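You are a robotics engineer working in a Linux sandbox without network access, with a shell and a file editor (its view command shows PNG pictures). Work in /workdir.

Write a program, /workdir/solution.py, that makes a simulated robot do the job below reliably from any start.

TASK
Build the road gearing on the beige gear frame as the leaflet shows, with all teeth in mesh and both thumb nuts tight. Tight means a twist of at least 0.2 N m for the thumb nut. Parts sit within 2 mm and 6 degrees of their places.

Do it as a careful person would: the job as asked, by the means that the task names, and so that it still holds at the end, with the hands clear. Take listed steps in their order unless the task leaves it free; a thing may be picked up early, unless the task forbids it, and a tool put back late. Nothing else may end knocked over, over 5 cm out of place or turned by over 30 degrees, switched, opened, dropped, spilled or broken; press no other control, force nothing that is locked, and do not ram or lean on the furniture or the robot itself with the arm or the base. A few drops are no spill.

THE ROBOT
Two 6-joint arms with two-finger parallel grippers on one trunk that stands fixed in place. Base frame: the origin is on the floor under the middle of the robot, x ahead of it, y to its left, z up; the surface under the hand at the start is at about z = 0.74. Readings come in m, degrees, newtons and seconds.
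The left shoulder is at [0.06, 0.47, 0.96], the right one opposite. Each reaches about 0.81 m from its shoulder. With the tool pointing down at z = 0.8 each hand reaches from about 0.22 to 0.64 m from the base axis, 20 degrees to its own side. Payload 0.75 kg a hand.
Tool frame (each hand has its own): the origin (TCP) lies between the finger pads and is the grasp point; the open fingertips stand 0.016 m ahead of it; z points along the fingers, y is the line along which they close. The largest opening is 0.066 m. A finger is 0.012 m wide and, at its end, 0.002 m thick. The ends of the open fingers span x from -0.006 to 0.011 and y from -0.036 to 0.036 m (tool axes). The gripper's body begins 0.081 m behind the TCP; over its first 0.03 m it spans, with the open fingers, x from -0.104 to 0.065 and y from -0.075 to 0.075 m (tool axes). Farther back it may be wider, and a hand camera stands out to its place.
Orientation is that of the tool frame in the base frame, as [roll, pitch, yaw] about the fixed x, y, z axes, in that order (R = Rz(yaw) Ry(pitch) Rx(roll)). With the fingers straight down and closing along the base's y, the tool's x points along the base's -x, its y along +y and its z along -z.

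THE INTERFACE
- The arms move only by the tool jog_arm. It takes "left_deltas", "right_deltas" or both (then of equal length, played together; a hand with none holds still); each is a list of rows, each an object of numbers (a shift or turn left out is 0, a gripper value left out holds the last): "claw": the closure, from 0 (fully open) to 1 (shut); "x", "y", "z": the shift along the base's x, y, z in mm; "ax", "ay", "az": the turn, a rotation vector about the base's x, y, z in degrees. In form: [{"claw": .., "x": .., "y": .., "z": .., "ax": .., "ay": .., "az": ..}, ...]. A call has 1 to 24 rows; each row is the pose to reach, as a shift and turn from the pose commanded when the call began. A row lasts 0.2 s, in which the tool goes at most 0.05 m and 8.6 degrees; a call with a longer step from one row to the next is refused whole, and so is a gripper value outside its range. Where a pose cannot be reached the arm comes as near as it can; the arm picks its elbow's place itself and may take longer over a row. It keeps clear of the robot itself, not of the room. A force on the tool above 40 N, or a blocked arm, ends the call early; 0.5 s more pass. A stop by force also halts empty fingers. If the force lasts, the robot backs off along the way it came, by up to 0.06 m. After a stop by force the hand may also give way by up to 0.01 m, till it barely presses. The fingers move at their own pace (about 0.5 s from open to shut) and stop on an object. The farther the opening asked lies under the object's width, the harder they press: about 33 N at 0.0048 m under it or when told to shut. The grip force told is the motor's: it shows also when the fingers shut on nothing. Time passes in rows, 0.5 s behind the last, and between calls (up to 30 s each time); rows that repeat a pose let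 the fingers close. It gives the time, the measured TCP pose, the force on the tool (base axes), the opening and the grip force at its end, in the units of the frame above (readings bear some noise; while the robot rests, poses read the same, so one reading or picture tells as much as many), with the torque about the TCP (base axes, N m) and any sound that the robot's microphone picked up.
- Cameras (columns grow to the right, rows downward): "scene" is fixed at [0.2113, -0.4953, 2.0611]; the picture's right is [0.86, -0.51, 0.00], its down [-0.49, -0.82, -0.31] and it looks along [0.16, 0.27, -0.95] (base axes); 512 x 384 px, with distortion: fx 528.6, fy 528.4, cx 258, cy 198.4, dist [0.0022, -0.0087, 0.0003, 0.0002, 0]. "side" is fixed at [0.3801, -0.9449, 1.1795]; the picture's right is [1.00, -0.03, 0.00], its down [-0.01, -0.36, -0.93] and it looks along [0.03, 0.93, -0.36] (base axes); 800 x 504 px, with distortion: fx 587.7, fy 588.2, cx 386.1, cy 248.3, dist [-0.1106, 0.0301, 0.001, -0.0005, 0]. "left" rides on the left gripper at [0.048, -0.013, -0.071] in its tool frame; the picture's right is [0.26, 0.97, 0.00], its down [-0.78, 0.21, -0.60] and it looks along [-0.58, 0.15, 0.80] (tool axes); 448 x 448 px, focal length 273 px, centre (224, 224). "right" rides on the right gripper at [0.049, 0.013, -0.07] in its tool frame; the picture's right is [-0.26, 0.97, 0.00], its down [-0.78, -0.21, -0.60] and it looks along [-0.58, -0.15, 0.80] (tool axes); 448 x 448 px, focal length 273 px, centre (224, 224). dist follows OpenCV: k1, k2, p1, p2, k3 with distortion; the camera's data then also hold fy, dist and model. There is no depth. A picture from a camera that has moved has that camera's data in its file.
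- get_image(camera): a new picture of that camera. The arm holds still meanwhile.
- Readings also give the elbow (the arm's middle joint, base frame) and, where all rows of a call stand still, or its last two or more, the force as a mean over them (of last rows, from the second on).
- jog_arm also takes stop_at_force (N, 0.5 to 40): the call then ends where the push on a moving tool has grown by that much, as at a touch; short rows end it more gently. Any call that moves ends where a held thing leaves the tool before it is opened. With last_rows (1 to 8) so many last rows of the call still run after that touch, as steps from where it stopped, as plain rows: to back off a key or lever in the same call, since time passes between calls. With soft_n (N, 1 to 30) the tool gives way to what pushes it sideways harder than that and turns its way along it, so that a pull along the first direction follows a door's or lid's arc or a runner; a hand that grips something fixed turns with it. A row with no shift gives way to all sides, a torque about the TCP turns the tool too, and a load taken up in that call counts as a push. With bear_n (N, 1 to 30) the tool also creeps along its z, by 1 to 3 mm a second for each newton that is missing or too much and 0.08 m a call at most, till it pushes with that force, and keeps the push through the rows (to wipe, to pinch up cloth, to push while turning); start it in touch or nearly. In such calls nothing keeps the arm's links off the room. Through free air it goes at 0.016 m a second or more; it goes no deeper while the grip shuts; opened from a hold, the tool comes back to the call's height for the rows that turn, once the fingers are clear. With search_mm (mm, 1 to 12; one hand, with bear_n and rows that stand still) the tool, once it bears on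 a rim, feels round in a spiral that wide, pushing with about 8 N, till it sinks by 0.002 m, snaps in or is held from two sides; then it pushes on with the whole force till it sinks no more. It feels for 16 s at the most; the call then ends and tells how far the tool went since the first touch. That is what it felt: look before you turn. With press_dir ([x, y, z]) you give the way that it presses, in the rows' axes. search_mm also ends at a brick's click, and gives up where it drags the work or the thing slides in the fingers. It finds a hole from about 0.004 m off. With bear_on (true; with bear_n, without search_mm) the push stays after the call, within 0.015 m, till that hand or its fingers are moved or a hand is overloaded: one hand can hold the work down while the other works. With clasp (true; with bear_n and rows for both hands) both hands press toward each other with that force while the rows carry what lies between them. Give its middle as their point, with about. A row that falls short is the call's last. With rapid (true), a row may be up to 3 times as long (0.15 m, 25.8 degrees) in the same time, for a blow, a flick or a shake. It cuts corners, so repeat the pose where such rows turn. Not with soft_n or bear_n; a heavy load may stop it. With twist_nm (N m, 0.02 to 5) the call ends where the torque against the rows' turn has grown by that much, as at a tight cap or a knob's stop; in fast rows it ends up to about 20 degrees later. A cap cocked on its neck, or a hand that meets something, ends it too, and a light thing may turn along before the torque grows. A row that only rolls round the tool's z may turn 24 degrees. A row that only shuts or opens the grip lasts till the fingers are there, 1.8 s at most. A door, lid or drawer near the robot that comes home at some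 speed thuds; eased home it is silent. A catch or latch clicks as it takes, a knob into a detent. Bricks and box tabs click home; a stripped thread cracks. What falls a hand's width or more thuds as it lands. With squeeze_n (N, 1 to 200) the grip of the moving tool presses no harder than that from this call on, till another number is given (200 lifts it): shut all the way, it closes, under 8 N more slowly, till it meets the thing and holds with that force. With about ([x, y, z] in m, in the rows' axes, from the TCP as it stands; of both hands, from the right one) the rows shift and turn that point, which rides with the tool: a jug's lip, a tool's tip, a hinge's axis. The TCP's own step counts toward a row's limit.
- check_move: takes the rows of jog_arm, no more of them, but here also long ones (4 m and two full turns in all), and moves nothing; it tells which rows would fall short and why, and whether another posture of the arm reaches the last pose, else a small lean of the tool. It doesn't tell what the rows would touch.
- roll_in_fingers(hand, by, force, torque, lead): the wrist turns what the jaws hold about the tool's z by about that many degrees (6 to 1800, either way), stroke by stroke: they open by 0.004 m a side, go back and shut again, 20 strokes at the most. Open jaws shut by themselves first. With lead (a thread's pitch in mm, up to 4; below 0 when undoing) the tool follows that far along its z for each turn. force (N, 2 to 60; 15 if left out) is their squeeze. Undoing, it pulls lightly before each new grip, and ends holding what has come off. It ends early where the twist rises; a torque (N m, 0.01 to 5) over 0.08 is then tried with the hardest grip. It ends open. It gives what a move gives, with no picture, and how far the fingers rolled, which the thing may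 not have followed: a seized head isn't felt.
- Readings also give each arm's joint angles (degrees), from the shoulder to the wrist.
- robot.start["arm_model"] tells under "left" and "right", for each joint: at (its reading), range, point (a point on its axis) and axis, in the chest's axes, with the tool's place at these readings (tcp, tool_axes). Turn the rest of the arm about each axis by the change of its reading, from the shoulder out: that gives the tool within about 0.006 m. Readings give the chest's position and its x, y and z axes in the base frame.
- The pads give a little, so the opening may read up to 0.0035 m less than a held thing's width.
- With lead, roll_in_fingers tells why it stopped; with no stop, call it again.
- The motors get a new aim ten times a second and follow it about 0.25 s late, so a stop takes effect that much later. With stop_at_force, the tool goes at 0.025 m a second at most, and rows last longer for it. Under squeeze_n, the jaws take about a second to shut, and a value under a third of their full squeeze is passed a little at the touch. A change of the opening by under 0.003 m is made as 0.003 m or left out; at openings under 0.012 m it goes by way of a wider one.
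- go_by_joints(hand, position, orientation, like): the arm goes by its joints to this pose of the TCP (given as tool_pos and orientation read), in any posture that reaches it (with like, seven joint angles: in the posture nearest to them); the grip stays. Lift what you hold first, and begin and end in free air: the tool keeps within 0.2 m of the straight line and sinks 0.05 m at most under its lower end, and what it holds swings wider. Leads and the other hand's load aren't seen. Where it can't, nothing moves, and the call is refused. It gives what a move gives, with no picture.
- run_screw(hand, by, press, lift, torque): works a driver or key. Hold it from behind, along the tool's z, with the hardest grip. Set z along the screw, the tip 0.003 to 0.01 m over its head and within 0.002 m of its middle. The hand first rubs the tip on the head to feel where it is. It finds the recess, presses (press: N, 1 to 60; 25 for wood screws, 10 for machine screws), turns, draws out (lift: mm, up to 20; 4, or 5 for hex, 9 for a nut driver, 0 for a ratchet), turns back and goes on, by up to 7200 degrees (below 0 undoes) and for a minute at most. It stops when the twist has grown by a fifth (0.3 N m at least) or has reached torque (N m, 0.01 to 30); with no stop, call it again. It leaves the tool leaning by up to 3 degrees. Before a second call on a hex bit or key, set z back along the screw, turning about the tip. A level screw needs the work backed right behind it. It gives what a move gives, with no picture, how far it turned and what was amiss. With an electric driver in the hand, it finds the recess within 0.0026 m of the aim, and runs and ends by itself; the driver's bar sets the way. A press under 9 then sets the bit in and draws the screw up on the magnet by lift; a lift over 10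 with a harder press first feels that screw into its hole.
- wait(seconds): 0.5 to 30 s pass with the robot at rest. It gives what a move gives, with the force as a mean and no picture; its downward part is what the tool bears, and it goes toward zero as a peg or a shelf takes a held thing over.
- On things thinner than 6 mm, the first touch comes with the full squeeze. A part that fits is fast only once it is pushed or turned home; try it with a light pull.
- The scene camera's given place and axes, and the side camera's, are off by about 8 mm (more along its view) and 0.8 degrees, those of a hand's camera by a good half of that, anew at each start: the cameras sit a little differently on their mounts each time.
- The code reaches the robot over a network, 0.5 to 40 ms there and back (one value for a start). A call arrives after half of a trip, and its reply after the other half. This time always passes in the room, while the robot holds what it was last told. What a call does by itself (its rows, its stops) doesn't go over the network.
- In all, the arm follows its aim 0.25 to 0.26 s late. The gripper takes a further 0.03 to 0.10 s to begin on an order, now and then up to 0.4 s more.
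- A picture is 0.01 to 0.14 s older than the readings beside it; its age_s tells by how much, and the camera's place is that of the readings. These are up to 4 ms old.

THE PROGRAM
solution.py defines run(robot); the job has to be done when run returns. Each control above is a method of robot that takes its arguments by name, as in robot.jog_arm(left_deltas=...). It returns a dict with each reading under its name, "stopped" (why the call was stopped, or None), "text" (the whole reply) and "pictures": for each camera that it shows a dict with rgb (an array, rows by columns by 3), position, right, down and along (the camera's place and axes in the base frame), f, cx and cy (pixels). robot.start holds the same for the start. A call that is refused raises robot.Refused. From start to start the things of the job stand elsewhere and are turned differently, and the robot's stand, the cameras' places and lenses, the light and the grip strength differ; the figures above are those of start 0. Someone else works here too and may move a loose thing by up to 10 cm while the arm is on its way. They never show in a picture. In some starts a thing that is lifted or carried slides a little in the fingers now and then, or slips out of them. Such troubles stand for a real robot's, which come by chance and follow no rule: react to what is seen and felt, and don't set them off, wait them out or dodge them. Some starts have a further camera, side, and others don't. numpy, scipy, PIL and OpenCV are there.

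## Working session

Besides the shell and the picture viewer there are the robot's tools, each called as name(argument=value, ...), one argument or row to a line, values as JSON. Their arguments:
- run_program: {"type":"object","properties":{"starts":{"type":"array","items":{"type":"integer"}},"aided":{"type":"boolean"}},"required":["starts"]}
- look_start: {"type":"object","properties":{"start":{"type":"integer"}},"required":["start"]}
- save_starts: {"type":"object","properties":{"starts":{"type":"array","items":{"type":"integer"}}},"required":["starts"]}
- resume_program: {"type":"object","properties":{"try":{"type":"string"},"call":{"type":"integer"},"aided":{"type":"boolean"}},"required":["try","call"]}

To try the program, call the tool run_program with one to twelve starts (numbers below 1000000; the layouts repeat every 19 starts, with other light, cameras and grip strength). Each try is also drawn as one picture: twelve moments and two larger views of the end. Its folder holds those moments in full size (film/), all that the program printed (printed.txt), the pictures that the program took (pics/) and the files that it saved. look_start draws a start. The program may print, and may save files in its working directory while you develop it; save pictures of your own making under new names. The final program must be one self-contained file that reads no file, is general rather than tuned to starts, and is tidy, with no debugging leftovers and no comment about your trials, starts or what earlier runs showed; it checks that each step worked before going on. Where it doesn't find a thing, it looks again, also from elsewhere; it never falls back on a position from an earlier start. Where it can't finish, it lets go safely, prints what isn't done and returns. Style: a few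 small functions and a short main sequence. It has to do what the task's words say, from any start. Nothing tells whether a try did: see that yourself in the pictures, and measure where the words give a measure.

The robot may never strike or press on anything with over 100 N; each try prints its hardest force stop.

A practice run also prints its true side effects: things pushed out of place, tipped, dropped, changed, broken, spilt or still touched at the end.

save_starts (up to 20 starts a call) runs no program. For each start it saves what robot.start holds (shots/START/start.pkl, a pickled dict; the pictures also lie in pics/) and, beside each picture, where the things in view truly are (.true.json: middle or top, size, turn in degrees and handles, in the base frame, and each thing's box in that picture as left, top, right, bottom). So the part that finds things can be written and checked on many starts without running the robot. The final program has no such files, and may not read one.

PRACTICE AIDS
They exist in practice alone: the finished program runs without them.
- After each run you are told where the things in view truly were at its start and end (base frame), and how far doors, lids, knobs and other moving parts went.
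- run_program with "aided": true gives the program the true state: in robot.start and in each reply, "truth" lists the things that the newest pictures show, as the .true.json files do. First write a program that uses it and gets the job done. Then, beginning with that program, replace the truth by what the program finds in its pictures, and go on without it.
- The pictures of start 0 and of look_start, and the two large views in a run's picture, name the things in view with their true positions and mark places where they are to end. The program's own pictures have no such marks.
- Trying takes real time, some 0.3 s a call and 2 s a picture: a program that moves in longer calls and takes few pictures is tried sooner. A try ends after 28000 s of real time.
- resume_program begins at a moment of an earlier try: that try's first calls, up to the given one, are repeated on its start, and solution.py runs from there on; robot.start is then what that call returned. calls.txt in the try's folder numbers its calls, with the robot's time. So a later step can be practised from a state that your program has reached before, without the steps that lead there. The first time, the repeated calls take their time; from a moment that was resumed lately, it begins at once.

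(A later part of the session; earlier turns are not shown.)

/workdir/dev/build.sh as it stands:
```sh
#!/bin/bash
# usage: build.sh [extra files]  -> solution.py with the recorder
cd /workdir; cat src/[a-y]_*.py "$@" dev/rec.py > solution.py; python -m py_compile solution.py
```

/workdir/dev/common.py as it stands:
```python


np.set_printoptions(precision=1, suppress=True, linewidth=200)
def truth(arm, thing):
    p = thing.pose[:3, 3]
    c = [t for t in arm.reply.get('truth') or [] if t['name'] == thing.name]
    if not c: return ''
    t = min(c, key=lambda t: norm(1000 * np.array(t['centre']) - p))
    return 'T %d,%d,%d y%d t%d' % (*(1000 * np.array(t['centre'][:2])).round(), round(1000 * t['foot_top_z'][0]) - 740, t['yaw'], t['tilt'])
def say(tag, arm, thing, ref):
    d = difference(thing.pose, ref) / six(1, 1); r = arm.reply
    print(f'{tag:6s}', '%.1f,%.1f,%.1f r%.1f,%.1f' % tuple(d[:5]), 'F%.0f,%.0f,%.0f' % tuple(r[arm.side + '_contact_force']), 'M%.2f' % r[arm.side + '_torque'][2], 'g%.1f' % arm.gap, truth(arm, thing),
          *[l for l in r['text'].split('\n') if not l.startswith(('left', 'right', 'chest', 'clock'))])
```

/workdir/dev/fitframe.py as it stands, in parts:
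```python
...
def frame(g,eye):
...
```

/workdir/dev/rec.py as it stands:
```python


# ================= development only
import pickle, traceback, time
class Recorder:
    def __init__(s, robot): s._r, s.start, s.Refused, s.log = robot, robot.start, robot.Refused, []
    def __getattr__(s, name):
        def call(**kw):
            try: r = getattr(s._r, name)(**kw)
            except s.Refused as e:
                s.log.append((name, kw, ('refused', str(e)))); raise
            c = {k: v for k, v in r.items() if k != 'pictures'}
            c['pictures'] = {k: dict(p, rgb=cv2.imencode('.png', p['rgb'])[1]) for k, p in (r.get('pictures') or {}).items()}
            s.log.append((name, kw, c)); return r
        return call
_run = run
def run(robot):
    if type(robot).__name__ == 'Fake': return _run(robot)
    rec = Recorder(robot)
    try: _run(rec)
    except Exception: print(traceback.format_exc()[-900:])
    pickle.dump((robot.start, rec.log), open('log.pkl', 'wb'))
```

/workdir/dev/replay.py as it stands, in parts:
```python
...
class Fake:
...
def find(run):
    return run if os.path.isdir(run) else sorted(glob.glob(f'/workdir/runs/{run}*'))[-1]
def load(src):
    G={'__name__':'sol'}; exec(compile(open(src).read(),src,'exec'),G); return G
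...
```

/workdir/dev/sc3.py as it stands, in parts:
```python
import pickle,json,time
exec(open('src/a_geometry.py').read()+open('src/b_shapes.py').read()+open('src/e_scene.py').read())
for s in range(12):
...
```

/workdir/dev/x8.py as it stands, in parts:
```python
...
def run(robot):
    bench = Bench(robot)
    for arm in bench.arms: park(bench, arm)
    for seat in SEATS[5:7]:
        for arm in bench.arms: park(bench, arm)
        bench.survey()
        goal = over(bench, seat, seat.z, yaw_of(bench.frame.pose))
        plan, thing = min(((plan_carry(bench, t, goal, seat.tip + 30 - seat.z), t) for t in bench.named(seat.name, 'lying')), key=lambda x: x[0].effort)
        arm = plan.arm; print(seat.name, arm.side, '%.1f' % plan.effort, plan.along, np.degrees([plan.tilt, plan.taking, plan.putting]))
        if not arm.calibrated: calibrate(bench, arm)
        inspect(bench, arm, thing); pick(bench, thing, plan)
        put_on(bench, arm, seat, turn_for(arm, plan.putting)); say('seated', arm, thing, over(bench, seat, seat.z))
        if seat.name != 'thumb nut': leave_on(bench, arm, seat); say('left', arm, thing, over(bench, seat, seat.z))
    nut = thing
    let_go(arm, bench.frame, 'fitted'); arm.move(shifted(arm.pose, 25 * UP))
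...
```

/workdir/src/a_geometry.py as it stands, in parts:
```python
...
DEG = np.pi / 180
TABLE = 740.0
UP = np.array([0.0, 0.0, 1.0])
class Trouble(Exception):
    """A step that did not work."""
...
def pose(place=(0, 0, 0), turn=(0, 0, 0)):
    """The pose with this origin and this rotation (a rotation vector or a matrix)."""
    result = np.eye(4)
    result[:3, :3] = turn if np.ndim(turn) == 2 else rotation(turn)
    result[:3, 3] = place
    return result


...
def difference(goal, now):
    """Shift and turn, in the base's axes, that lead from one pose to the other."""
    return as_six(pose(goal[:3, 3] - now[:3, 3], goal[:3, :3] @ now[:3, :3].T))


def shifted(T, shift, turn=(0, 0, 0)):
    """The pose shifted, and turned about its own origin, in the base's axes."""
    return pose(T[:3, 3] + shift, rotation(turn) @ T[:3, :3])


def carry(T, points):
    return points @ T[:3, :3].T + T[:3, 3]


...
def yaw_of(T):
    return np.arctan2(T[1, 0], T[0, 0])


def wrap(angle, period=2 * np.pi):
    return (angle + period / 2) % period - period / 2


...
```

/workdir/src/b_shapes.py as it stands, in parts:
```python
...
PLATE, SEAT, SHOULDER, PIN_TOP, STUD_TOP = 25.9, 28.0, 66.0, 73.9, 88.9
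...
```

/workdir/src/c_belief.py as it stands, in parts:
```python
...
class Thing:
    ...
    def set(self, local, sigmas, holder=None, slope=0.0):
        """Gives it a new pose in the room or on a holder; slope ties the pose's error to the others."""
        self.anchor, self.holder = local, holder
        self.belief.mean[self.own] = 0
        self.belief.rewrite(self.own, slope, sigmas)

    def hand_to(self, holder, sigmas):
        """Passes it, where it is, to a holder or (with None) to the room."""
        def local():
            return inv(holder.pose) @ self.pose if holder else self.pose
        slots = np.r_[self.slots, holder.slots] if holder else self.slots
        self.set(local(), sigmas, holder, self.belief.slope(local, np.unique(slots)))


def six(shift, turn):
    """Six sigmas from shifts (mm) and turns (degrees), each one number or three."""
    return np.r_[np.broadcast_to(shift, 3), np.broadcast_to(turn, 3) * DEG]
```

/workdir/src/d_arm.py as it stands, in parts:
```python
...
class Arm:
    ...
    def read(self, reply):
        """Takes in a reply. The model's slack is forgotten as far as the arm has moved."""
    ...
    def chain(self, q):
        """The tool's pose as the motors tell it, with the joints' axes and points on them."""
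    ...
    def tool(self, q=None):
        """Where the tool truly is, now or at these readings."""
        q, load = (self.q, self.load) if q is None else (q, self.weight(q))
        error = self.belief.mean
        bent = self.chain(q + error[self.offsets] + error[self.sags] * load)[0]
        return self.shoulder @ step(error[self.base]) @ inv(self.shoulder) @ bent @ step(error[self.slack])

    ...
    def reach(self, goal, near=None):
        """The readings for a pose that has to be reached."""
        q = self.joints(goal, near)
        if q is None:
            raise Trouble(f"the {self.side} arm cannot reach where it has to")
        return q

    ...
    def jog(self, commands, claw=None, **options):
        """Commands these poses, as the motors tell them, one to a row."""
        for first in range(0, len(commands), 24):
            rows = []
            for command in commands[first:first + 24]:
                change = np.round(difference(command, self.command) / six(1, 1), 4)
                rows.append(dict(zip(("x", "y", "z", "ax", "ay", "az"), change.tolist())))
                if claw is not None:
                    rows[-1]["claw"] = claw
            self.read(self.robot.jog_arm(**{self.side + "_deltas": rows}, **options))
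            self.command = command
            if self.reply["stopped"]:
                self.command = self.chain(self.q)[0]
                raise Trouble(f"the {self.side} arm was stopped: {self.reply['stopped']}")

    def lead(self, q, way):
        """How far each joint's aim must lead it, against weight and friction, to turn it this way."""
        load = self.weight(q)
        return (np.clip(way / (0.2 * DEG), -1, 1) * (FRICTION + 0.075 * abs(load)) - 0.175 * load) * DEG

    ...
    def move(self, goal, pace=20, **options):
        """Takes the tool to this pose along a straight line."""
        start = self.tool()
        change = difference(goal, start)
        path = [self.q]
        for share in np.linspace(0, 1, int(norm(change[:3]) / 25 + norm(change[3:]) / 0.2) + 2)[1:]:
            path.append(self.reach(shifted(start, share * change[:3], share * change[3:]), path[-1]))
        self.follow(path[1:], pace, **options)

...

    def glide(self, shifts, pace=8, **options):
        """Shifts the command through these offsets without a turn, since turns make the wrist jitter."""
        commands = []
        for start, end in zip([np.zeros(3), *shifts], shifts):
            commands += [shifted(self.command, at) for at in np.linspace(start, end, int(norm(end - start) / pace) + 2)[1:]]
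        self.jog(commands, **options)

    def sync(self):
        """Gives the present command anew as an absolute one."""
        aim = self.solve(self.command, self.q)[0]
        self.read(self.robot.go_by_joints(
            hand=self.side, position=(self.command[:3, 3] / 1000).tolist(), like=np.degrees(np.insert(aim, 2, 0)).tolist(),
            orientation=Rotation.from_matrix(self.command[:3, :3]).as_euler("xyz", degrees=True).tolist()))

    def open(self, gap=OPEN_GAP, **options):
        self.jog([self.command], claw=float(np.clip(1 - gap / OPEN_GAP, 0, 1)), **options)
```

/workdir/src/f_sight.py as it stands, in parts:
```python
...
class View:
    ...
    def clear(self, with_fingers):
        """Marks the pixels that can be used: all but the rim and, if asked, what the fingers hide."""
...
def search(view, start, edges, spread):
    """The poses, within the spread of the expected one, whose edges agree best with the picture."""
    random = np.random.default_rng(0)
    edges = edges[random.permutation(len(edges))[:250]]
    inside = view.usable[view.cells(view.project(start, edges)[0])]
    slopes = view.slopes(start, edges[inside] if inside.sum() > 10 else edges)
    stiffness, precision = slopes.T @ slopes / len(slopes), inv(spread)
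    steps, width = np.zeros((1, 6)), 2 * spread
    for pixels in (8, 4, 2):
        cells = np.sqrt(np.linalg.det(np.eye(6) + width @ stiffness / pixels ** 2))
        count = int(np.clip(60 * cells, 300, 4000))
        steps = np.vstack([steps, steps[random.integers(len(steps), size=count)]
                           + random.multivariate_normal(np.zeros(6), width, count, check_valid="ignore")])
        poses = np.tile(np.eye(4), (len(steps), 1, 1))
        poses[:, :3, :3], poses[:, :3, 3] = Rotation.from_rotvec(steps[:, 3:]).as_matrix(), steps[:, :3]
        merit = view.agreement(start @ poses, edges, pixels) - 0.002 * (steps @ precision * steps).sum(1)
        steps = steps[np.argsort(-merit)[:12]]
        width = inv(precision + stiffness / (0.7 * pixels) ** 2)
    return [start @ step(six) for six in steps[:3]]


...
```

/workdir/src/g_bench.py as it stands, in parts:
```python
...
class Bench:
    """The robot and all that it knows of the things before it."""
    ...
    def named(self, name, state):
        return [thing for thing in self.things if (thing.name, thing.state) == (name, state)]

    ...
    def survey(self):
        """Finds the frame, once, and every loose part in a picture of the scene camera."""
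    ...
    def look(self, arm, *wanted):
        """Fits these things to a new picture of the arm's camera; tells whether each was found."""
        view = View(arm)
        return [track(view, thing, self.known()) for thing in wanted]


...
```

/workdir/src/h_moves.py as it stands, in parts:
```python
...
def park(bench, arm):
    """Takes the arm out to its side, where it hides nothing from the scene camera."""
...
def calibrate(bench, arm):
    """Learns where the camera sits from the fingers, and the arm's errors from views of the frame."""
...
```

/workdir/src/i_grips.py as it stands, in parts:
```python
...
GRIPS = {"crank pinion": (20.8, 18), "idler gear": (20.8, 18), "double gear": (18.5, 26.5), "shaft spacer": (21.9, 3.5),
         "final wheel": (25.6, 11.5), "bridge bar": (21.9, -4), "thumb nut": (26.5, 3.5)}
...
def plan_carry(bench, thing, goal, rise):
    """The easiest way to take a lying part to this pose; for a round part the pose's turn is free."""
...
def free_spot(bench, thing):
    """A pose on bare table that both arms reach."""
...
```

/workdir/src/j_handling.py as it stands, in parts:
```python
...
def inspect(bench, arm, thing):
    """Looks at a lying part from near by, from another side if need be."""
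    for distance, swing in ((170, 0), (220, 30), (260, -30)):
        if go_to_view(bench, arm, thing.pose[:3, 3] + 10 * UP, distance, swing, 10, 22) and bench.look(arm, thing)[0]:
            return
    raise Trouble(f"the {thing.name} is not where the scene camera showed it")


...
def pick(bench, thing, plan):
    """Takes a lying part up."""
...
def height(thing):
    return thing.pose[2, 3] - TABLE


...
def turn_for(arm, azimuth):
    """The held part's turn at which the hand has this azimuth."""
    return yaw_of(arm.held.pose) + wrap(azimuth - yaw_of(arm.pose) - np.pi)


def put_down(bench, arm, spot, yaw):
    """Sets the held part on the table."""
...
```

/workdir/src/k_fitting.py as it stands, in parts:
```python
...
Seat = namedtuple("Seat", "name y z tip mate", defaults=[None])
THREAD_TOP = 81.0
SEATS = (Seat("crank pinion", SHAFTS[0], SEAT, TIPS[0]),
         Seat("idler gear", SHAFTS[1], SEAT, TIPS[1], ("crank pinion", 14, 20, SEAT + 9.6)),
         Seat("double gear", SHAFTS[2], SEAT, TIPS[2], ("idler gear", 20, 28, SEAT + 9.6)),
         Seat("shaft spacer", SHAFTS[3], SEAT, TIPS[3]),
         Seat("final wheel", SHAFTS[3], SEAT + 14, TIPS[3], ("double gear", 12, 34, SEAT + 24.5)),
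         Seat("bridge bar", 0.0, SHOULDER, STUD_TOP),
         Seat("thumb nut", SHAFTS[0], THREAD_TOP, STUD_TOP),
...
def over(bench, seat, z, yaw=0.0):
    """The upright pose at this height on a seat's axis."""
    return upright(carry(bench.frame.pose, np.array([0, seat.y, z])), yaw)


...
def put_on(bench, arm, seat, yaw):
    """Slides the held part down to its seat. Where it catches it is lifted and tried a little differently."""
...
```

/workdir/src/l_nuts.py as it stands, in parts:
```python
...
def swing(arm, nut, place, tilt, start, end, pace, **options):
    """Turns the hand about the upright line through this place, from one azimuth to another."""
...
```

```bash
cd /workdir; cat > src/m_steps.py <<'EOF'
# ---------------------------------------------------------------- the steps

def locate(bench, name):
    """The lying parts of this name, as the scene camera shows them with the arms out of its way."""
    for _ in range(3):
        for arm in bench.arms:
            park(bench, arm)
        bench.survey()
        if bench.named(name, "lying"):
            return bench.named(name, "lying")
    raise Trouble(f"the {name} is nowhere to be seen")


def take(bench, thing, plan):
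    if not plan.arm.calibrated:
        calibrate(bench, plan.arm)
    inspect(bench, plan.arm, thing)
    pick(bench, thing, plan)


def fetch(bench, seat):
    """Picks up the part for a seat, first moving it to a free spot if that makes it easier; gives the plan."""
    for may_relay in (True, False):
        things = locate(bench, seat.name)
        goal = over(bench, seat, seat.z, yaw_of(bench.frame.pose))
        plan, thing = min(((plan_carry(bench, thing, goal, seat.tip + 30 - seat.z), thing) for thing in things),
                          key=lambda pair: pair[0].effort)
        if may_relay and plan.effort > 7:
            spot = free_spot(bench, thing)
            relay = plan_carry(bench, thing, spot, 55)
            if relay.effort < plan.effort - 3:
                take(bench, thing, relay)
                put_down(bench, relay.arm, spot, turn_for(relay.arm, relay.putting))
                continue
        if plan.effort == np.inf:
            raise Trouble(f"no arm can take the {seat.name} to its place")
        take(bench, thing, plan)
        return plan


def back_off(bench, arm):
    """After a trouble: sets down what the hand still holds and lifts the hand clear."""
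    thing = arm.held
    if thing and abs(arm.gap + 1 - GRIPS[thing.name][0]) < 2.5:
        arm.move(shifted(arm.pose, max(STUD_TOP + 15 - height(thing), 0) * UP), 6)
        spot = free_spot(bench, thing)
        put_down(bench, arm, spot, yaw_of(thing.pose))
        return
    if thing:
        thing.hand_to(None, six(1, 1))
        arm.held, thing.state = None, "unseen"
    if arm.gap < 30:
        arm.open(arm.gap + 10)
    if arm.pose[2, 3] < TABLE + 130:
        arm.move(shifted(arm.pose, 50 * UP), 10)


def persist(bench, action, *details):
    """Tries a step several times, backing off after each trouble."""
    for _ in range(5):
        try:
            return action(bench, *details)
        except Trouble as trouble:
            print("Trying again:", trouble)
            for arm in bench.arms:
                back_off(bench, arm)
    raise Trouble("it failed five times")


EOF
python - <<'EOF'
s=open('dev/x8.py').read()
a=s.index("    for arm in bench.arms: park"); b=s.index("        put_on(")
s=s[:a]+'''    for seat in SEATS[5:7]:
        plan = persist(bench, fetch, seat)
        arm = plan.arm; thing = arm.held; print(seat.name, arm.side, '%.1f' % plan.effort, plan.along, np.degrees([plan.tilt, plan.taking, plan.putting]))
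'''+s[b:]
open('dev/x8.py','w').write(s)
EOF
dev/build.sh dev/common.py dev/x8.py
```

```text
(no output)
```

run_program(
  starts=[0],
  aided=true,
)

```text
start 0: the program ran to its end; ended at 139 s after 98 calls; force stops 0; side effects: none; picture: runs/019_start0/film.png
truly, at the start (base frame, m): crank pinion middle [0.449, -0.031, 0.759], turned -155.0 degrees; idler gear middle [0.514, 0.079, 0.759], turned -172.0 degrees; double gear middle [0.394, 0.151, 0.759], turned 166.0 degrees; shaft spacer middle [0.5, -0.332, 0.747], turned 101.0 degrees; final wheel middle [0.401, -0.364, 0.752], turned -38.0 degrees; bridge bar middle [0.364, -0.158, 0.762], turned -82.0 degrees; thumb nut middle [0.644, -0.405, 0.747], turned -86.0 degrees; thumb nut middle [0.455, -0.244, 0.747], turned 88.0 degrees; bar rest middle [0.364, -0.158, 0.749], turned -82.0 degrees
truly, at the end (base frame, m): crank pinion middle [0.449, -0.031, 0.759], turned -155.0 degrees; idler gear middle [0.514, 0.079, 0.759], turned -172.0 degrees; double gear middle [0.394, 0.151, 0.759], turned 166.0 degrees; shaft spacer middle [0.5, -0.332, 0.747], turned 101.0 degrees; final wheel middle [0.401, -0.364, 0.752], turned -38.0 degrees; bridge bar middle [0.607, -0.138, 0.811], turned -90.0 degrees; thumb nut middle [0.606, -0.057, 0.827], turned -56.0 degrees; thumb nut middle [0.455, -0.244, 0.747], turned 88.0 degrees; leaflet middle [0.81, -0.035, 0.873], turned -78.0 degrees; bar rest middle [0.365, -0.158, 0.749], turned -82.0 degrees
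bridge bar right 2.8 -12 [40. 98. 90.]
seated 0.9,1.4,1.2 r-0.1,0.3 F-8,-5,14 M0.03 g21.7 T 607,-138,67 y-90 t1
left   0.7,1.4,1.0 r-0.3,0.5 F-0,0,-3 M-0.02 g32.8 T 607,-138,67 y-90 t0
Trying again: the thumb nut is no longer where it was
thumb nut right 2.1 0 [40.   5.5 37.4]
seated 0.4,0.2,0.4 r0.2,-0.4 F-15,-11,12 M-0.02 g25.7 T 606,-57,81 y-56 t0
[40.  75.   7.5]
ove(holding(nut, place(), start, tilt), 10)
    ~~~~~~^^^^^^^^^^^^^^^^^^^^^^^^^^^^^^^^^^^^^^^^^^^^^^^^^^^^^^^^^^^^^
  File "solution.py", line 862, in travel
    arm.follow(best[1] + [goal])
    ~~~~~~~~~~^^^^^^^^^^^^^^^^^^
  File "solution.py", line 466, in follow
    self.jog(commands, **options)
    ~~~~~~~~^^^^^^^^^^^^^^^^^^^^^
  File "solution.py", line 446, in jog
    self.read(self.robot.jog_arm(**{self.side + "_deltas": rows}, **options))
              ~~~~~~~~~~~~~~~~~~^^^^^^^^^^^^^^^^^^^^^^^^^^^^^^^^^^^^^^^^^^^^
  File "solution.py", line 1283, in call
    try: r = getattr(s._r, name)(**kw)
             ~~~~~~~~~~~~~~~~~~~^^^^^^
           ~~~~~~~~~~~~^^
Refused: row 10 steps farther than a row can; nothing moved
```

```bash
cd /workdir; python - <<'EOF'
s=open('src/d_arm.py').read()
s=s.replace('''        """Commands these poses, as the motors tell them, one to a row."""
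        for first in range(0, len(commands), 24):
            rows = []
            for command in commands[first:first + 24]:
''','''        """Commands these poses, as the motors tell them, one to a row unless they lie too far apart."""
        commands = [between for pair in zip([self.command, *commands], commands) for between in straight(*pair, 48, 8.3 * DEG)]
        for first in range(0, len(commands), 24):
            rows = []
            for command in commands[first:first + 24]:
''')
s=s.replace('''        start = self.tool()
        change = difference(goal, start)
        path = [self.q]
        for share in np.linspace(0, 1, int(norm(change[:3]) / 25 + norm(change[3:]) / 0.2) + 2)[1:]:
            path.append(self.reach(shifted(start, share * change[:3], share * change[3:]), path[-1]))
''','''        path = [self.q]
        for between in straight(self.pose, goal, 25, 10 * DEG):
            path.append(self.reach(between, path[-1]))
''')
a=s.index("    def glide"); b=s.index("    def sync")
s=s[:a]+s[b:]
open('src/d_arm.py','w').write(s)
s=open('src/a_geometry.py').read()
s=s.replace('''def carry(''','''def straight(start, goal, shift, turn):
    """Poses on the straight way to the goal, at most this shift and this turn apart."""
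    change = difference(goal, start)
    count = int(max(norm(change[:3]) / shift, norm(change[3:]) / turn)) + 1
    return [shifted(start, share * change[:3], share * change[3:]) for share in np.arange(1, count) / count] + [goal]


def carry(''')
open('src/a_geometry.py','w').write(s)
s=open('src/k_fitting.py').read()
s=s.replace("THREAD_TOP = 81.0","BAR_SEAT, NUT_SEAT, THREAD_TOP = 67.0, 75.0, 81.0").replace("0.0, SHOULDER, STUD_TOP","0.0, BAR_SEAT, STUD_TOP")
open('src/k_fitting.py','w').write(s)
for f in ('src/l_nuts.py','dev/x8.py'):
    s=open(f).read().replace("PIN_TOP","NUT_SEAT"); open(f,'w').write(s)
EOF
dev/build.sh dev/common.py dev/x8.py
```

```text
(no output)
```

run_program(
  starts=[0],
  aided=true,
)

```text
start 0: the program ran to its end; ended at 527 s after 341 calls; force stops 0; side effects: none; picture: runs/020_start0/film.png
truly, at the start (base frame, m): crank pinion middle [0.449, -0.031, 0.759], turned -155.0 degrees; idler gear middle [0.514, 0.079, 0.759], turned -172.0 degrees; double gear middle [0.394, 0.151, 0.759], turned 166.0 degrees; shaft spacer middle [0.5, -0.332, 0.747], turned 101.0 degrees; final wheel middle [0.401, -0.364, 0.752], turned -38.0 degrees; bridge bar middle [0.364, -0.158, 0.762], turned -82.0 degrees; thumb nut middle [0.644, -0.405, 0.747], turned -86.0 degrees; thumb nut middle [0.455, -0.244, 0.747], turned 88.0 degrees; bar rest middle [0.364, -0.158, 0.749], turned -82.0 degrees
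truly, at the end (base frame, m): crank pinion middle [0.449, -0.031, 0.759], turned -155.0 degrees; idler gear middle [0.514, 0.079, 0.759], turned -172.0 degrees; double gear middle [0.394, 0.151, 0.759], turned 166.0 degrees; shaft spacer middle [0.5, -0.332, 0.747], turned 101.0 degrees; final wheel middle [0.401, -0.364, 0.752], turned -38.0 degrees; bridge bar middle [0.606, -0.138, 0.811], turned -90.0 degrees; thumb nut middle [0.606, -0.057, 0.821], turned -95.0 degrees; thumb nut middle [0.455, -0.244, 0.747], turned 88.0 degrees; leaflet middle [0.81, -0.035, 0.873], turned -78.0 degrees; bar rest middle [0.364, -0.158, 0.749], turned -82.0 degrees
.0 F-4,-4,-0 M0.08 g25.5 T 606,-57,80 y152 t0
s7     0.5,0.5,4.2 r0.6,0.1 F-4,-5,-0 M0.08 g25.5 T 606,-57,79 y84 t0
s8     0.5,0.5,4.0 r0.6,0.2 F-4,-5,1 M0.07 g25.6 T 606,-57,79 y17 t0
s9     0.6,0.6,3.7 r0.6,0.3 F-4,-5,1 M0.10 g25.5 T 606,-57,79 y-51 t0
s10    0.6,0.6,3.7 r0.6,0.3 F-5,-6,1 M0.09 g25.6 T 606,-57,79 y-119 t0
s11    0.6,0.6,3.9 r0.6,0.2 F-5,-6,1 M0.06 g25.5 T 606,-57,79 y173 t0
s12    0.6,0.6,3.3 r0.6,0.2 F-6,-6,2 M0.07 g25.6 T 606,-57,78 y105 t0
s13    0.6,0.6,3.1 r0.6,0.2 F-5,-4,0 M0.03 g25.5 T 606,-57,78 y36 t0
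s14    0.6,0.7,2.7 r0.6,0.3 F-6,-6,1 M0.05 g25.7 T 606,-57,78 y-31 t0
s15    0.6,0.7,2.6 r0.6,0.3 F-4,-5,0 M0.07 g25.5 T 606,-57,78 y-99 t0
s16    0.6,0.7,2.6 r0.6,0.3 F-4,-6,2 M0.05 g25.6 T 606,-57,78 y-167 t0
s17    0.6,0.7,2.6 r0.6,0.2 F-6,-6,1 M0.08 g25.5 T 606,-57,78 y126 t0
s18    0.6,0.7,2.2 r0.7,0.2 F-7,-6,2 M0.04 g25.6 T 606,-57,77 y59 t0
s19    0.7,0.7,1.8 r0.7,0.3 F-5,-5,1 M0.05 g25.5 T 606,-57,77 y-9 t0
s20    0.7,0.7,1.6 r0.7,0.3 F-4,-4,2 M0.04 g25.7 T 606,-57,77 y-77 t0
s21    0.7,0.7,1.7 r0.8,0.3 F-7,-7,2 M0.05 g25.5 T 606,-57,77 y-144 t0
s22    0.7,0.7,1.1 r0.8,0.3 F-5,-6,2 M0.11 g25.7 T 606,-57,77 y148 t0
s23    0.7,0.7,0.9 r0.8,0.2 F-6,-6,2 M0.10 g25.4 T 606,-57,76 y80 t0
s24    0.6,0.8,0.9 r0.8,0.2 F-7,-6,2 M0.02 g25.7 T 606,-57,76 y12 t0
s25    0.6,0.7,0.8 r0.8,0.1 F-8,-8,2 M0.09 g25.5 T 606,-57,76 y-54 t0
s26    0.6,0.7,0.9 r0.8,0.1 F-7,-6,2 M0.07 g25.7 T 606,-57,76 y-122 t0
s27    0.6,0.7,0.6 r0.8,0.1 F-6,-6,2 M0.08 g25.4 T 606,-57,76 y170 t0
s28    0.6,0.7,0.4 r0.8,0.0 F-8,-7,2 M0.01 g25.6 T 606,-57,75 y103 t0
s29    0.5,0.7,0.6 r0.8,0.0 F-6,-6,2 M0.11 g25.4 T 606,-57,75 y35 t0
s30    0.5,0.6,0.3 r0.8,0.0 F-6,-7,1 M0.08 g25.7 T 606,-57,75 y-32 t0
s31    0.5,0.6,-0.2 r0.8,0.1 F-7,-7,2 M0.28 g25.5 T 606,-57,75 y-84 t0
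s31    0.5,0.6,-0.2 r0.8,0.1 F-4,-6,1 M0.19 g25.6 T 606,-57,75 y-91 t0
s32    0.5,0.6,-0.4 r0.8,0.0 F8,3,-1 M0.29 g25.4 T 606,-57,75 y-92 t0
s32    0.5,0.6,-0.4 r0.8,0.0 F7,4,-0 M0.39 g25.6 T 606,-57,75 y-92 t0
s32    0.5,0.6,-0.4 r0.8,0.0 F6,3,-1 M0.30 g25.9 T 606,-57,75 y-93 t0
s32    0.5,0.6,-0.4 r0.8,0.0 F-6,-6,2 M0.25 g25.5 T 606,-57,75 y-94 t0
s32    0.5,0.6,-0.4 r0.8,0.0 F-6,-7,2 M0.34 g25.4 T 606,-57,75 y-94 t0
s32    0.5,0.6,-0.4 r0.8,0.0 F-4,-6,0 M0.30 g25.5 T 606,-57,75 y-94 t0
s33    0.5,0.6,-0.4 r0.8,0.1 F8,3,-1 M0.34 g25.4 T 606,-57,75 y-95 t0
s33    0.5,0.6,-0.4 r0.8,0.1 F10,5,-2 M0.31 g25.5 T 606,-57,75 y-95 t0
end    0.5,0.6,-0.4 r0.8,0.1 F0,0,-2 M-0.01 g37.4 T 606,-57,75 y-95 t0
```

```bash
cd /workdir; cat > dev/ckpt.py <<'EOF'
"""ckpt.py RUN N: the program's state after call N -> dev/state.pkl"""
import sys; sys.path.insert(0,'/workdir/dev')
from replay import *
run=find(sys.argv[1]); N=int(sys.argv[2]); G=load(f'{run}/solution.py'); robot=Fake(run); robot.log=robot.log[:N]; got=[]
init=G['Bench'].__init__
def init2(s,r): got.append(s); init(s,r)
G['Bench'].__init__=init2
with contextlib.redirect_stdout(io.StringIO()):
    try: G['run'](robot)
    except End as e: print(e,file=sys.stderr)
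class P(pickle.Pickler):
    def persistent_id(s,o):
        if o is robot: return 'robot'
        if isinstance(o,type) and o.__module__=='sol': return o.__name__
P(open(sys.argv[3] if len(sys.argv)>3 else '/workdir/dev/state.pkl','wb')).dump(got[0])
print('kept after call',robot.i,[(t.name,t.state) for t in got[0].things])
EOF
cat >> dev/common.py <<'EOF'
def restore(robot, path='/workdir/dev/state.pkl'):
    import pickle
    class U(pickle.Unpickler):
        def persistent_load(s, k): return robot if k == 'robot' else globals()[k]
    return U(open(path, 'rb')).load()
def azimuth_of(arm): return yaw_of(arm.pose) + np.pi
EOF
python - <<'EOF'
import pickle
start,log=pickle.load(open('/workdir/runs/020_start0/log.pkl','rb'))
for i,(n,k,r) in enumerate(log):
    if 296<i+1<322: print(i+1,n,len(k.get('right_deltas',[])),r.get('right_finger_gap'),r.get('right_torque'),[t['yaw'] for t in r['truth'] if t['name']=='thumb nut' and t['centre'][2]>.8])
EOF
```

```text
297 jog_arm 5 0.0254 [0.11, -0.01, 0.07] [46.0]
298 jog_arm 5 0.0254 [0.02, -0.04, 0.11] [35.0]
299 jog_arm 2 0.0254 [-0.06, -0.15, 0.0] [35.0]
300 jog_arm 1 0.0373 [-0.02, 0.01, -0.02] [35.0]
301 jog_arm 15 0.0373 [0.01, -0.02, -0.03] [35.0]
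302 get_image 0 None None [35.0]
303 jog_arm 1 0.0257 [-0.08, -0.05, -0.07] [35.0]
304 jog_arm 5 0.0257 [0.03, 0.33, 0.12] [23.0]
305 jog_arm 5 0.0257 [0.04, 0.21, 0.07] [13.0]
306 jog_arm 5 0.0257 [-0.04, 0.26, 0.04] [1.0]
307 jog_arm 5 0.0257 [0.07, 0.11, 0.04] [-10.0]
308 jog_arm 5 0.0257 [0.12, 0.08, 0.04] [-21.0]
309 jog_arm 4 0.0257 [0.18, 0.02, 0.08] [-32.0]
310 jog_arm 2 0.0257 [-0.04, -0.09, -0.02] [-32.0]
311 jog_arm 1 0.0377 [0.03, -0.04, 0.01] [-32.0]
312 jog_arm 15 0.0377 [0.0, -0.01, -0.05] [-32.0]
313 get_image 0 None None [-32.0]
314 jog_arm 1 0.0254 [0.04, -0.15, -0.06] [-32.0]
315 jog_arm 5 0.0254 [0.01, 0.29, 0.11] [-43.0]
316 jog_arm 5 0.0254 [0.08, 0.23, 0.04] [-55.0]
317 jog_arm 5 0.0255 [0.0, 0.25, 0.06] [-66.0]
318 jog_arm 5 0.0255 [0.05, 0.08, 0.08] [-77.0]
319 jog_arm 5 0.0255 [0.15, 0.03, 0.28] [-84.0]
320 jog_arm 5 0.0256 [-0.2, 0.01, 0.19] [-91.0]
321 jog_arm 2 0.0256 [-0.05, -0.08, -0.02] [-91.0]
```

```bash
cd /workdir; time python dev/ckpt.py 020 314; cat > dev/x9.py <<'EOF'
def run(robot):
    bench = restore(robot); arm = bench.arms[1]; seat = SEATS[6]; nut = bench.named('thumb nut', 'fitted')[0]
    tilt, start, end = np.radians([40, 75, 7.5])
    place = lambda dz=0: over(bench, seat, NUT_SEAT + dz)[:3, 3]
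    def tell(tag): say(tag + ' a%.0f' % (wrap(azimuth_of(arm)) / DEG), arm, nut, over(bench, seat, NUT_SEAT))
    def stroke(a, b, pace, **kw):
        try: swing(arm, nut, place(), tilt, a, b, pace, **kw)
        except Trouble: pass
    def regrip(a):
        arm.move(arm.pose); arm.open(37.5); arm.sync(); swing(arm, nut, place(), tilt, wrap(azimuth_of(arm)), a, 40); arm.open(0)
    stroke(start, start - 30 * DEG, 20); tell('free')
    for tw in (0.1, 0.15, 0.2, 0.25, 0.3, 0.35, 0.45):
        regrip(60 * DEG); stroke(60 * DEG, 25 * DEG, 8, twist_nm=tw); tell('tw%.2f' % tw)
    regrip(30 * DEG)
    for i in range(8):
        stroke((30 + 1.5 * i) * DEG, (31.5 + 1.5 * i) * DEG, 8); tell('undo')
EOF
dev/build.sh dev/common.py dev/x9.py
```

```text
kept after call 40 [('frame', 'fitted'), ('bridge bar', 'held'), ('final wheel', 'lying'), ('double gear', 'lying'), ('idler gear', 'lying'), ('crank pinion', 'lying'), ('shaft spacer', 'lying'), ('thumb nut', 'lying'), ('thumb nut', 'lying')]diverged at 40: get_image ['camera'] vs jog_arm ['right_deltas']

real	0m9.257s
user	0m12.313s
sys	0m0.211s
```

resume_program(
  try="020_start0",
  call=314,
  aided=true,
)

```text
start 0: the program ran to its end; ended at 488 s after 0 calls; force stops 0; side effects: rg nut1 is still touched; picture: runs/021_start0/film.png
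truly, at the start (base frame, m): crank pinion middle [0.449, -0.031, 0.759], turned -155.0 degrees; idler gear middle [0.514, 0.079, 0.759], turned -172.0 degrees; double gear middle [0.394, 0.151, 0.759], turned 166.0 degrees; shaft spacer middle [0.5, -0.332, 0.747], turned 101.0 degrees; final wheel middle [0.401, -0.364, 0.752], turned -38.0 degrees; bridge bar middle [0.364, -0.158, 0.762], turned -82.0 degrees; thumb nut middle [0.644, -0.405, 0.747], turned -86.0 degrees; thumb nut middle [0.455, -0.244, 0.747], turned 88.0 degrees; bar rest middle [0.364, -0.158, 0.749], turned -82.0 degrees
truly, at the end (base frame, m): crank pinion middle [0.449, -0.031, 0.759], turned -155.0 degrees; idler gear middle [0.514, 0.079, 0.759], turned -172.0 degrees; double gear middle [0.394, 0.151, 0.759], turned 166.0 degrees; shaft spacer middle [0.5, -0.332, 0.747], turned 101.0 degrees; final wheel middle [0.401, -0.364, 0.752], turned -38.0 degrees; bridge bar middle [0.606, -0.138, 0.811], turned -90.0 degrees; thumb nut middle [0.606, -0.057, 0.822], turned -32.0 degrees; thumb nut middle [0.455, -0.244, 0.747], turned 88.0 degrees; leaflet middle [0.81, -0.035, 0.873], turned -78.0 degrees; bar rest middle [0.364, -0.158, 0.749], turned -82.0 degrees
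Traceback (most recent call last):
  File "solution.py", line 1287, in run
    try: _run(rec)
         ~~~~^^^^^
  File "solution.py", line 1253, in run
    bench = restore(robot); arm = bench.arms[1]; seat = SEATS[6]; nut = bench.named('thumb nut', 'fitted')[0]
                                                                        ~~~~~~~~~~~~~~~~~~~~~~~~~~~~~~~~~~^^^
IndexError: list index out of range
```

```bash
cd /workdir; sed -i 's/count, check_valid="ignore")\])/count, method="cholesky")])/' src/f_sight.py; grep -n cholesky src/f_sight.py
cat > dev/rec.py <<'EOF'


# ================= development only
import pickle, traceback, time, io, zlib
class Recorder:
    bench = None
    def __init__(s, robot): s._r, s.start, s.Refused, s.log, s.states = robot, robot.start, robot.Refused, [], {}
    def keep(s):
        class P(pickle.Pickler):
            def persistent_id(_, o):
                if o is s: return 'robot'
                if isinstance(o, type) and o.__module__ == __name__: return o.__name__
        if Recorder.bench is not None:
            f = io.BytesIO(); P(f).dump(Recorder.bench); s.states[len(s.log)] = f.getvalue()
    def __getattr__(s, name):
        def call(**kw):
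            if name == 'get_image' and kw['camera'] == 'scene' or name == 'jog_arm' and 'claw' in (kw.get('left_deltas') or kw.get('right_deltas'))[0] and len(s.log) > max(s.states, default=0) + 8: s.keep()
            try: r = getattr(s._r, name)(**kw)
            except s.Refused as e:
                s.log.append((name, kw, ('refused', str(e)))); raise
            c = {k: v for k, v in r.items() if k != 'pictures'}
            c['pictures'] = {k: dict(p, rgb=cv2.imencode('.png', p['rgb'])[1]) for k, p in (r.get('pictures') or {}).items()}
            s.log.append((name, kw, c)); return r
        return call
_run, _init = run, Bench.__init__
def _init2(s, robot): _init(s, robot); Recorder.bench = s
Bench.__init__ = _init2
def run(robot):
    if type(robot).__name__ == 'Fake': return _run(robot)
    rec = Recorder(robot)
    try: _run(rec)
    except Exception: print(traceback.format_exc()[-900:])
    pickle.dump((robot.start, rec.log), open('log.pkl', 'wb')); pickle.dump(rec.states, open('states.pkl', 'wb'))
EOF
python - <<'EOF'
s=open('/workdir/dev/common.py').read()
a=s.index("def restore"); b=s.index("def azimuth_of")
s=s[:a]+'''def restore(robot, run=None, call=None):
    import pickle, io
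    class U(pickle.Unpickler):
        def persistent_load(s, k): return robot if k == 'robot' else globals()[k]
    f = io.BytesIO(pickle.load(open(f'/workdir/runs/{run}/states.pkl', 'rb'))[call]) if run else open('/workdir/dev/state.pkl', 'rb')
    Recorder.bench = U(f).load(); return Recorder.bench
'''+s[b:]
open('/workdir/dev/common.py','w').write(s)
s=open('/workdir/dev/x9.py').read()
s=s.replace("nut = bench.named('thumb nut', 'fitted')[0]","""nut = bench.things[-1]
    arm.read(robot.start); arm.command = arm.chain(arm.q + arm.lead(arm.q, 0))[0]; arm.held = None
    bench.bar.set(pose((0, 0, 67)), six(.3, .2), bench.frame); bench.bar.state = nut.state = 'fitted'; nut.set(pose((0, seat.y, 75)), six(.2, .2), bench.frame)
    arm.open(37.5); arm.sync(); print(bench.look(arm, bench.frame, nut))""")
s=s.replace("    stroke(start, start - 30","    regrip(start); stroke(start, start - 30")
open('/workdir/dev/x9.py','w').write(s)
EOF
dev/build.sh dev/common.py dev/x9.py
```

```text
99:                           + random.multivariate_normal(np.zeros(6), width, count, method="cholesky")])
```

resume_program(
  try="020_start0",
  call=314,
  aided=true,
)

```text
start 0: the program ran to its end; ended at 599 s after 71 calls; force stops 0; side effects: rg nut1 is still touched; picture: runs/022_start0/film.png
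truly, at the start (base frame, m): crank pinion middle [0.449, -0.031, 0.759], turned -155.0 degrees; idler gear middle [0.514, 0.079, 0.759], turned -172.0 degrees; double gear middle [0.394, 0.151, 0.759], turned 166.0 degrees; shaft spacer middle [0.5, -0.332, 0.747], turned 101.0 degrees; final wheel middle [0.401, -0.364, 0.752], turned -38.0 degrees; bridge bar middle [0.364, -0.158, 0.762], turned -82.0 degrees; thumb nut middle [0.644, -0.405, 0.747], turned -86.0 degrees; thumb nut middle [0.455, -0.244, 0.747], turned 88.0 degrees; bar rest middle [0.364, -0.158, 0.749], turned -82.0 degrees
truly, at the end (base frame, m): crank pinion middle [0.449, -0.031, 0.759], turned -155.0 degrees; idler gear middle [0.514, 0.079, 0.759], turned -172.0 degrees; double gear middle [0.394, 0.151, 0.759], turned 166.0 degrees; shaft spacer middle [0.5, -0.332, 0.747], turned 101.0 degrees; final wheel middle [0.401, -0.364, 0.752], turned -38.0 degrees; bridge bar middle [0.606, -0.138, 0.811], turned -90.0 degrees; thumb nut middle [0.606, -0.057, 0.821], turned -100.0 degrees; thumb nut middle [0.455, -0.244, 0.747], turned 88.0 degrees; leaflet middle [0.81, -0.035, 0.873], turned -78.0 degrees; bar rest middle [0.364, -0.158, 0.749], turned -82.0 degrees
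[np.True_, np.True_]
free a45 0.4,-0.0,0.1 r0.1,0.2 F4,1,-1 M0.06 g25.5 T 606,-57,75 y-62 t0
tw0.10 a26 0.4,-0.0,0.1 r0.1,0.2 F-4,-5,2 M0.42 g25.4 T 606,-57,75 y-91 t0
tw0.15 a26 0.4,-0.0,0.1 r0.1,0.2 F-6,-5,1 M0.36 g25.5 T 606,-57,75 y-95 t0
tw0.20 a26 0.4,-0.0,0.1 r0.1,0.2 F-4,-5,0 M0.35 g25.5 T 606,-57,75 y-97 t0
tw0.25 a26 0.4,-0.0,0.1 r0.1,0.2 F-5,-6,1 M0.28 g25.5 T 606,-57,75 y-98 t0
tw0.30 a25 0.4,-0.0,0.1 r0.1,0.2 F-6,-5,-0 M0.30 g25.5 T 606,-57,75 y-99 t0
tw0.35 a25 0.4,-0.0,0.1 r0.1,0.2 F-5,-5,2 M0.21 g25.5 T 606,-57,75 y-100 t0
tw0.45 a25 0.4,-0.0,0.1 r0.1,0.2 F-4,-4,0 M0.22 g25.6 T 606,-57,75 y-101 t0
undo a31 0.4,-0.0,0.1 r0.1,0.2 F6,6,0 M-0.25 g25.7 T 606,-57,75 y-101 t0
undo a32 0.4,-0.0,0.1 r0.1,0.2 F4,4,-0 M-0.25 g25.7 T 606,-57,75 y-101 t0
undo a34 0.4,-0.0,0.1 r0.1,0.2 F3,3,0 M-0.29 g25.9 T 606,-57,75 y-100 t0
undo a35 0.4,-0.0,0.1 r0.1,0.2 F4,3,-1 M-0.23 g25.9 T 606,-57,75 y-100 t0
undo a37 0.4,-0.0,0.1 r0.1,0.2 F5,4,-1 M-0.13 g25.9 T 606,-57,75 y-100 t0
undo a38 0.4,-0.0,0.1 r0.1,0.2 F3,3,-0 M-0.21 g25.7 T 606,-57,75 y-100 t0
undo a40 0.4,-0.0,0.1 r0.1,0.2 F3,3,1 M-0.22 g25.7 T 606,-57,75 y-100 t0
undo a42 0.4,-0.0,0.1 r0.1,0.2 F2,3,0 M-0.16 g25.7 T 606,-57,75 y-100 t0
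```

```bash
cd /workdir; cat dev/sc3.py; python - <<'EOF'
import json
print(json.dumps(json.load(open('/workdir/shots/0/pics/000_scene.true.json')))[:700])
EOF
ls shots
```

```text
import pickle,json,time
exec(open('src/a_geometry.py').read()+open('src/b_shapes.py').read()+open('src/e_scene.py').read())
for s in range(12):
    _,L=pickle.load(open(f'runs/006_start{s}/log.pkl','rb'))
    c=L[-1]['r']['pictures']['scene']; t=time.time()
    tr=json.load(open(f'shots/{s}/pics/000_scene.true.json'))['things']
    bonus=np.zeros_like(GRID_X); out=[]
    for name in list(LOOKS)+['thumb nut']:
        col,h,sizes,turns=LOOKS[name]; m=top_view(c,h)
        sc,p,yaw=best_patch(m,col,sizes,turns,bonus)
        bonus[footprint(GRID_X-p[0],GRID_Y-p[1],sizes,yaw)<4]=-9
        if name=='frame': out.append(f'F{p.round()} {yaw/DEG:.0f} {sc:.2f}'); F=p; bonus[GRID_Y>p[1]+500]=-9; continue
        e=min([p-np.array(x['centre'][:2])*1000 for x in tr if x['name']==name],key=norm)
        out.append(f'{name.split()[1][:3]} {sc:.2f} {e[0]:.0f},{e[1]:.0f}')
    sc,p,yaw=best_patch(m,col,sizes,turns,bonus)
    print(s,' | '.join(out),f'next {sc:.2f}',round(time.time()-t,1))
    lf=leaflet_foot(top_view(c,0)['table'],F); print('   leaflet',lf[0],round(lf[1]/DEG),[(x['centre'],x['yaw'],x['size']) for x in tr if x['name']=='leaflet'])
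{"time_s": 0.0, "things": [{"name": "crank pinion", "centre": [0.449, -0.031, 0.759], "size": [0.04, 0.039, 0.038], "yaw": -155.0, "tilt": 0, "foot_top_z": [0.74, 0.778], "box": [236, 157, 251, 173]}, {"name": "idler gear", "centre": [0.514, 0.079, 0.759], "size": [0.055, 0.055, 0.038], "yaw": -172.0, "tilt": 0, "foot_top_z": [0.74, 0.778], "box": [233, 112, 254, 132]}, {"name": "double gear", "centre": [0.394, 0.151, 0.759], "size": [0.075, 0.075, 0.038], "yaw": 166.0, "tilt": 0, "foot_top_z": [0.74, 0.778], "box": [180, 109, 205, 135]}, {"name": "shaft spacer", "centre": [0.5, -0.332, 0.747], "size": [0.022, 0.022, 0.014], "yaw": 101.0, "tilt": 0, "foot_top_z": [0.74, 0.754], "box": [318, 
0
1
10
11
12
13
14
15
16
17
18
2
3
4
5
6
7
8
9
```

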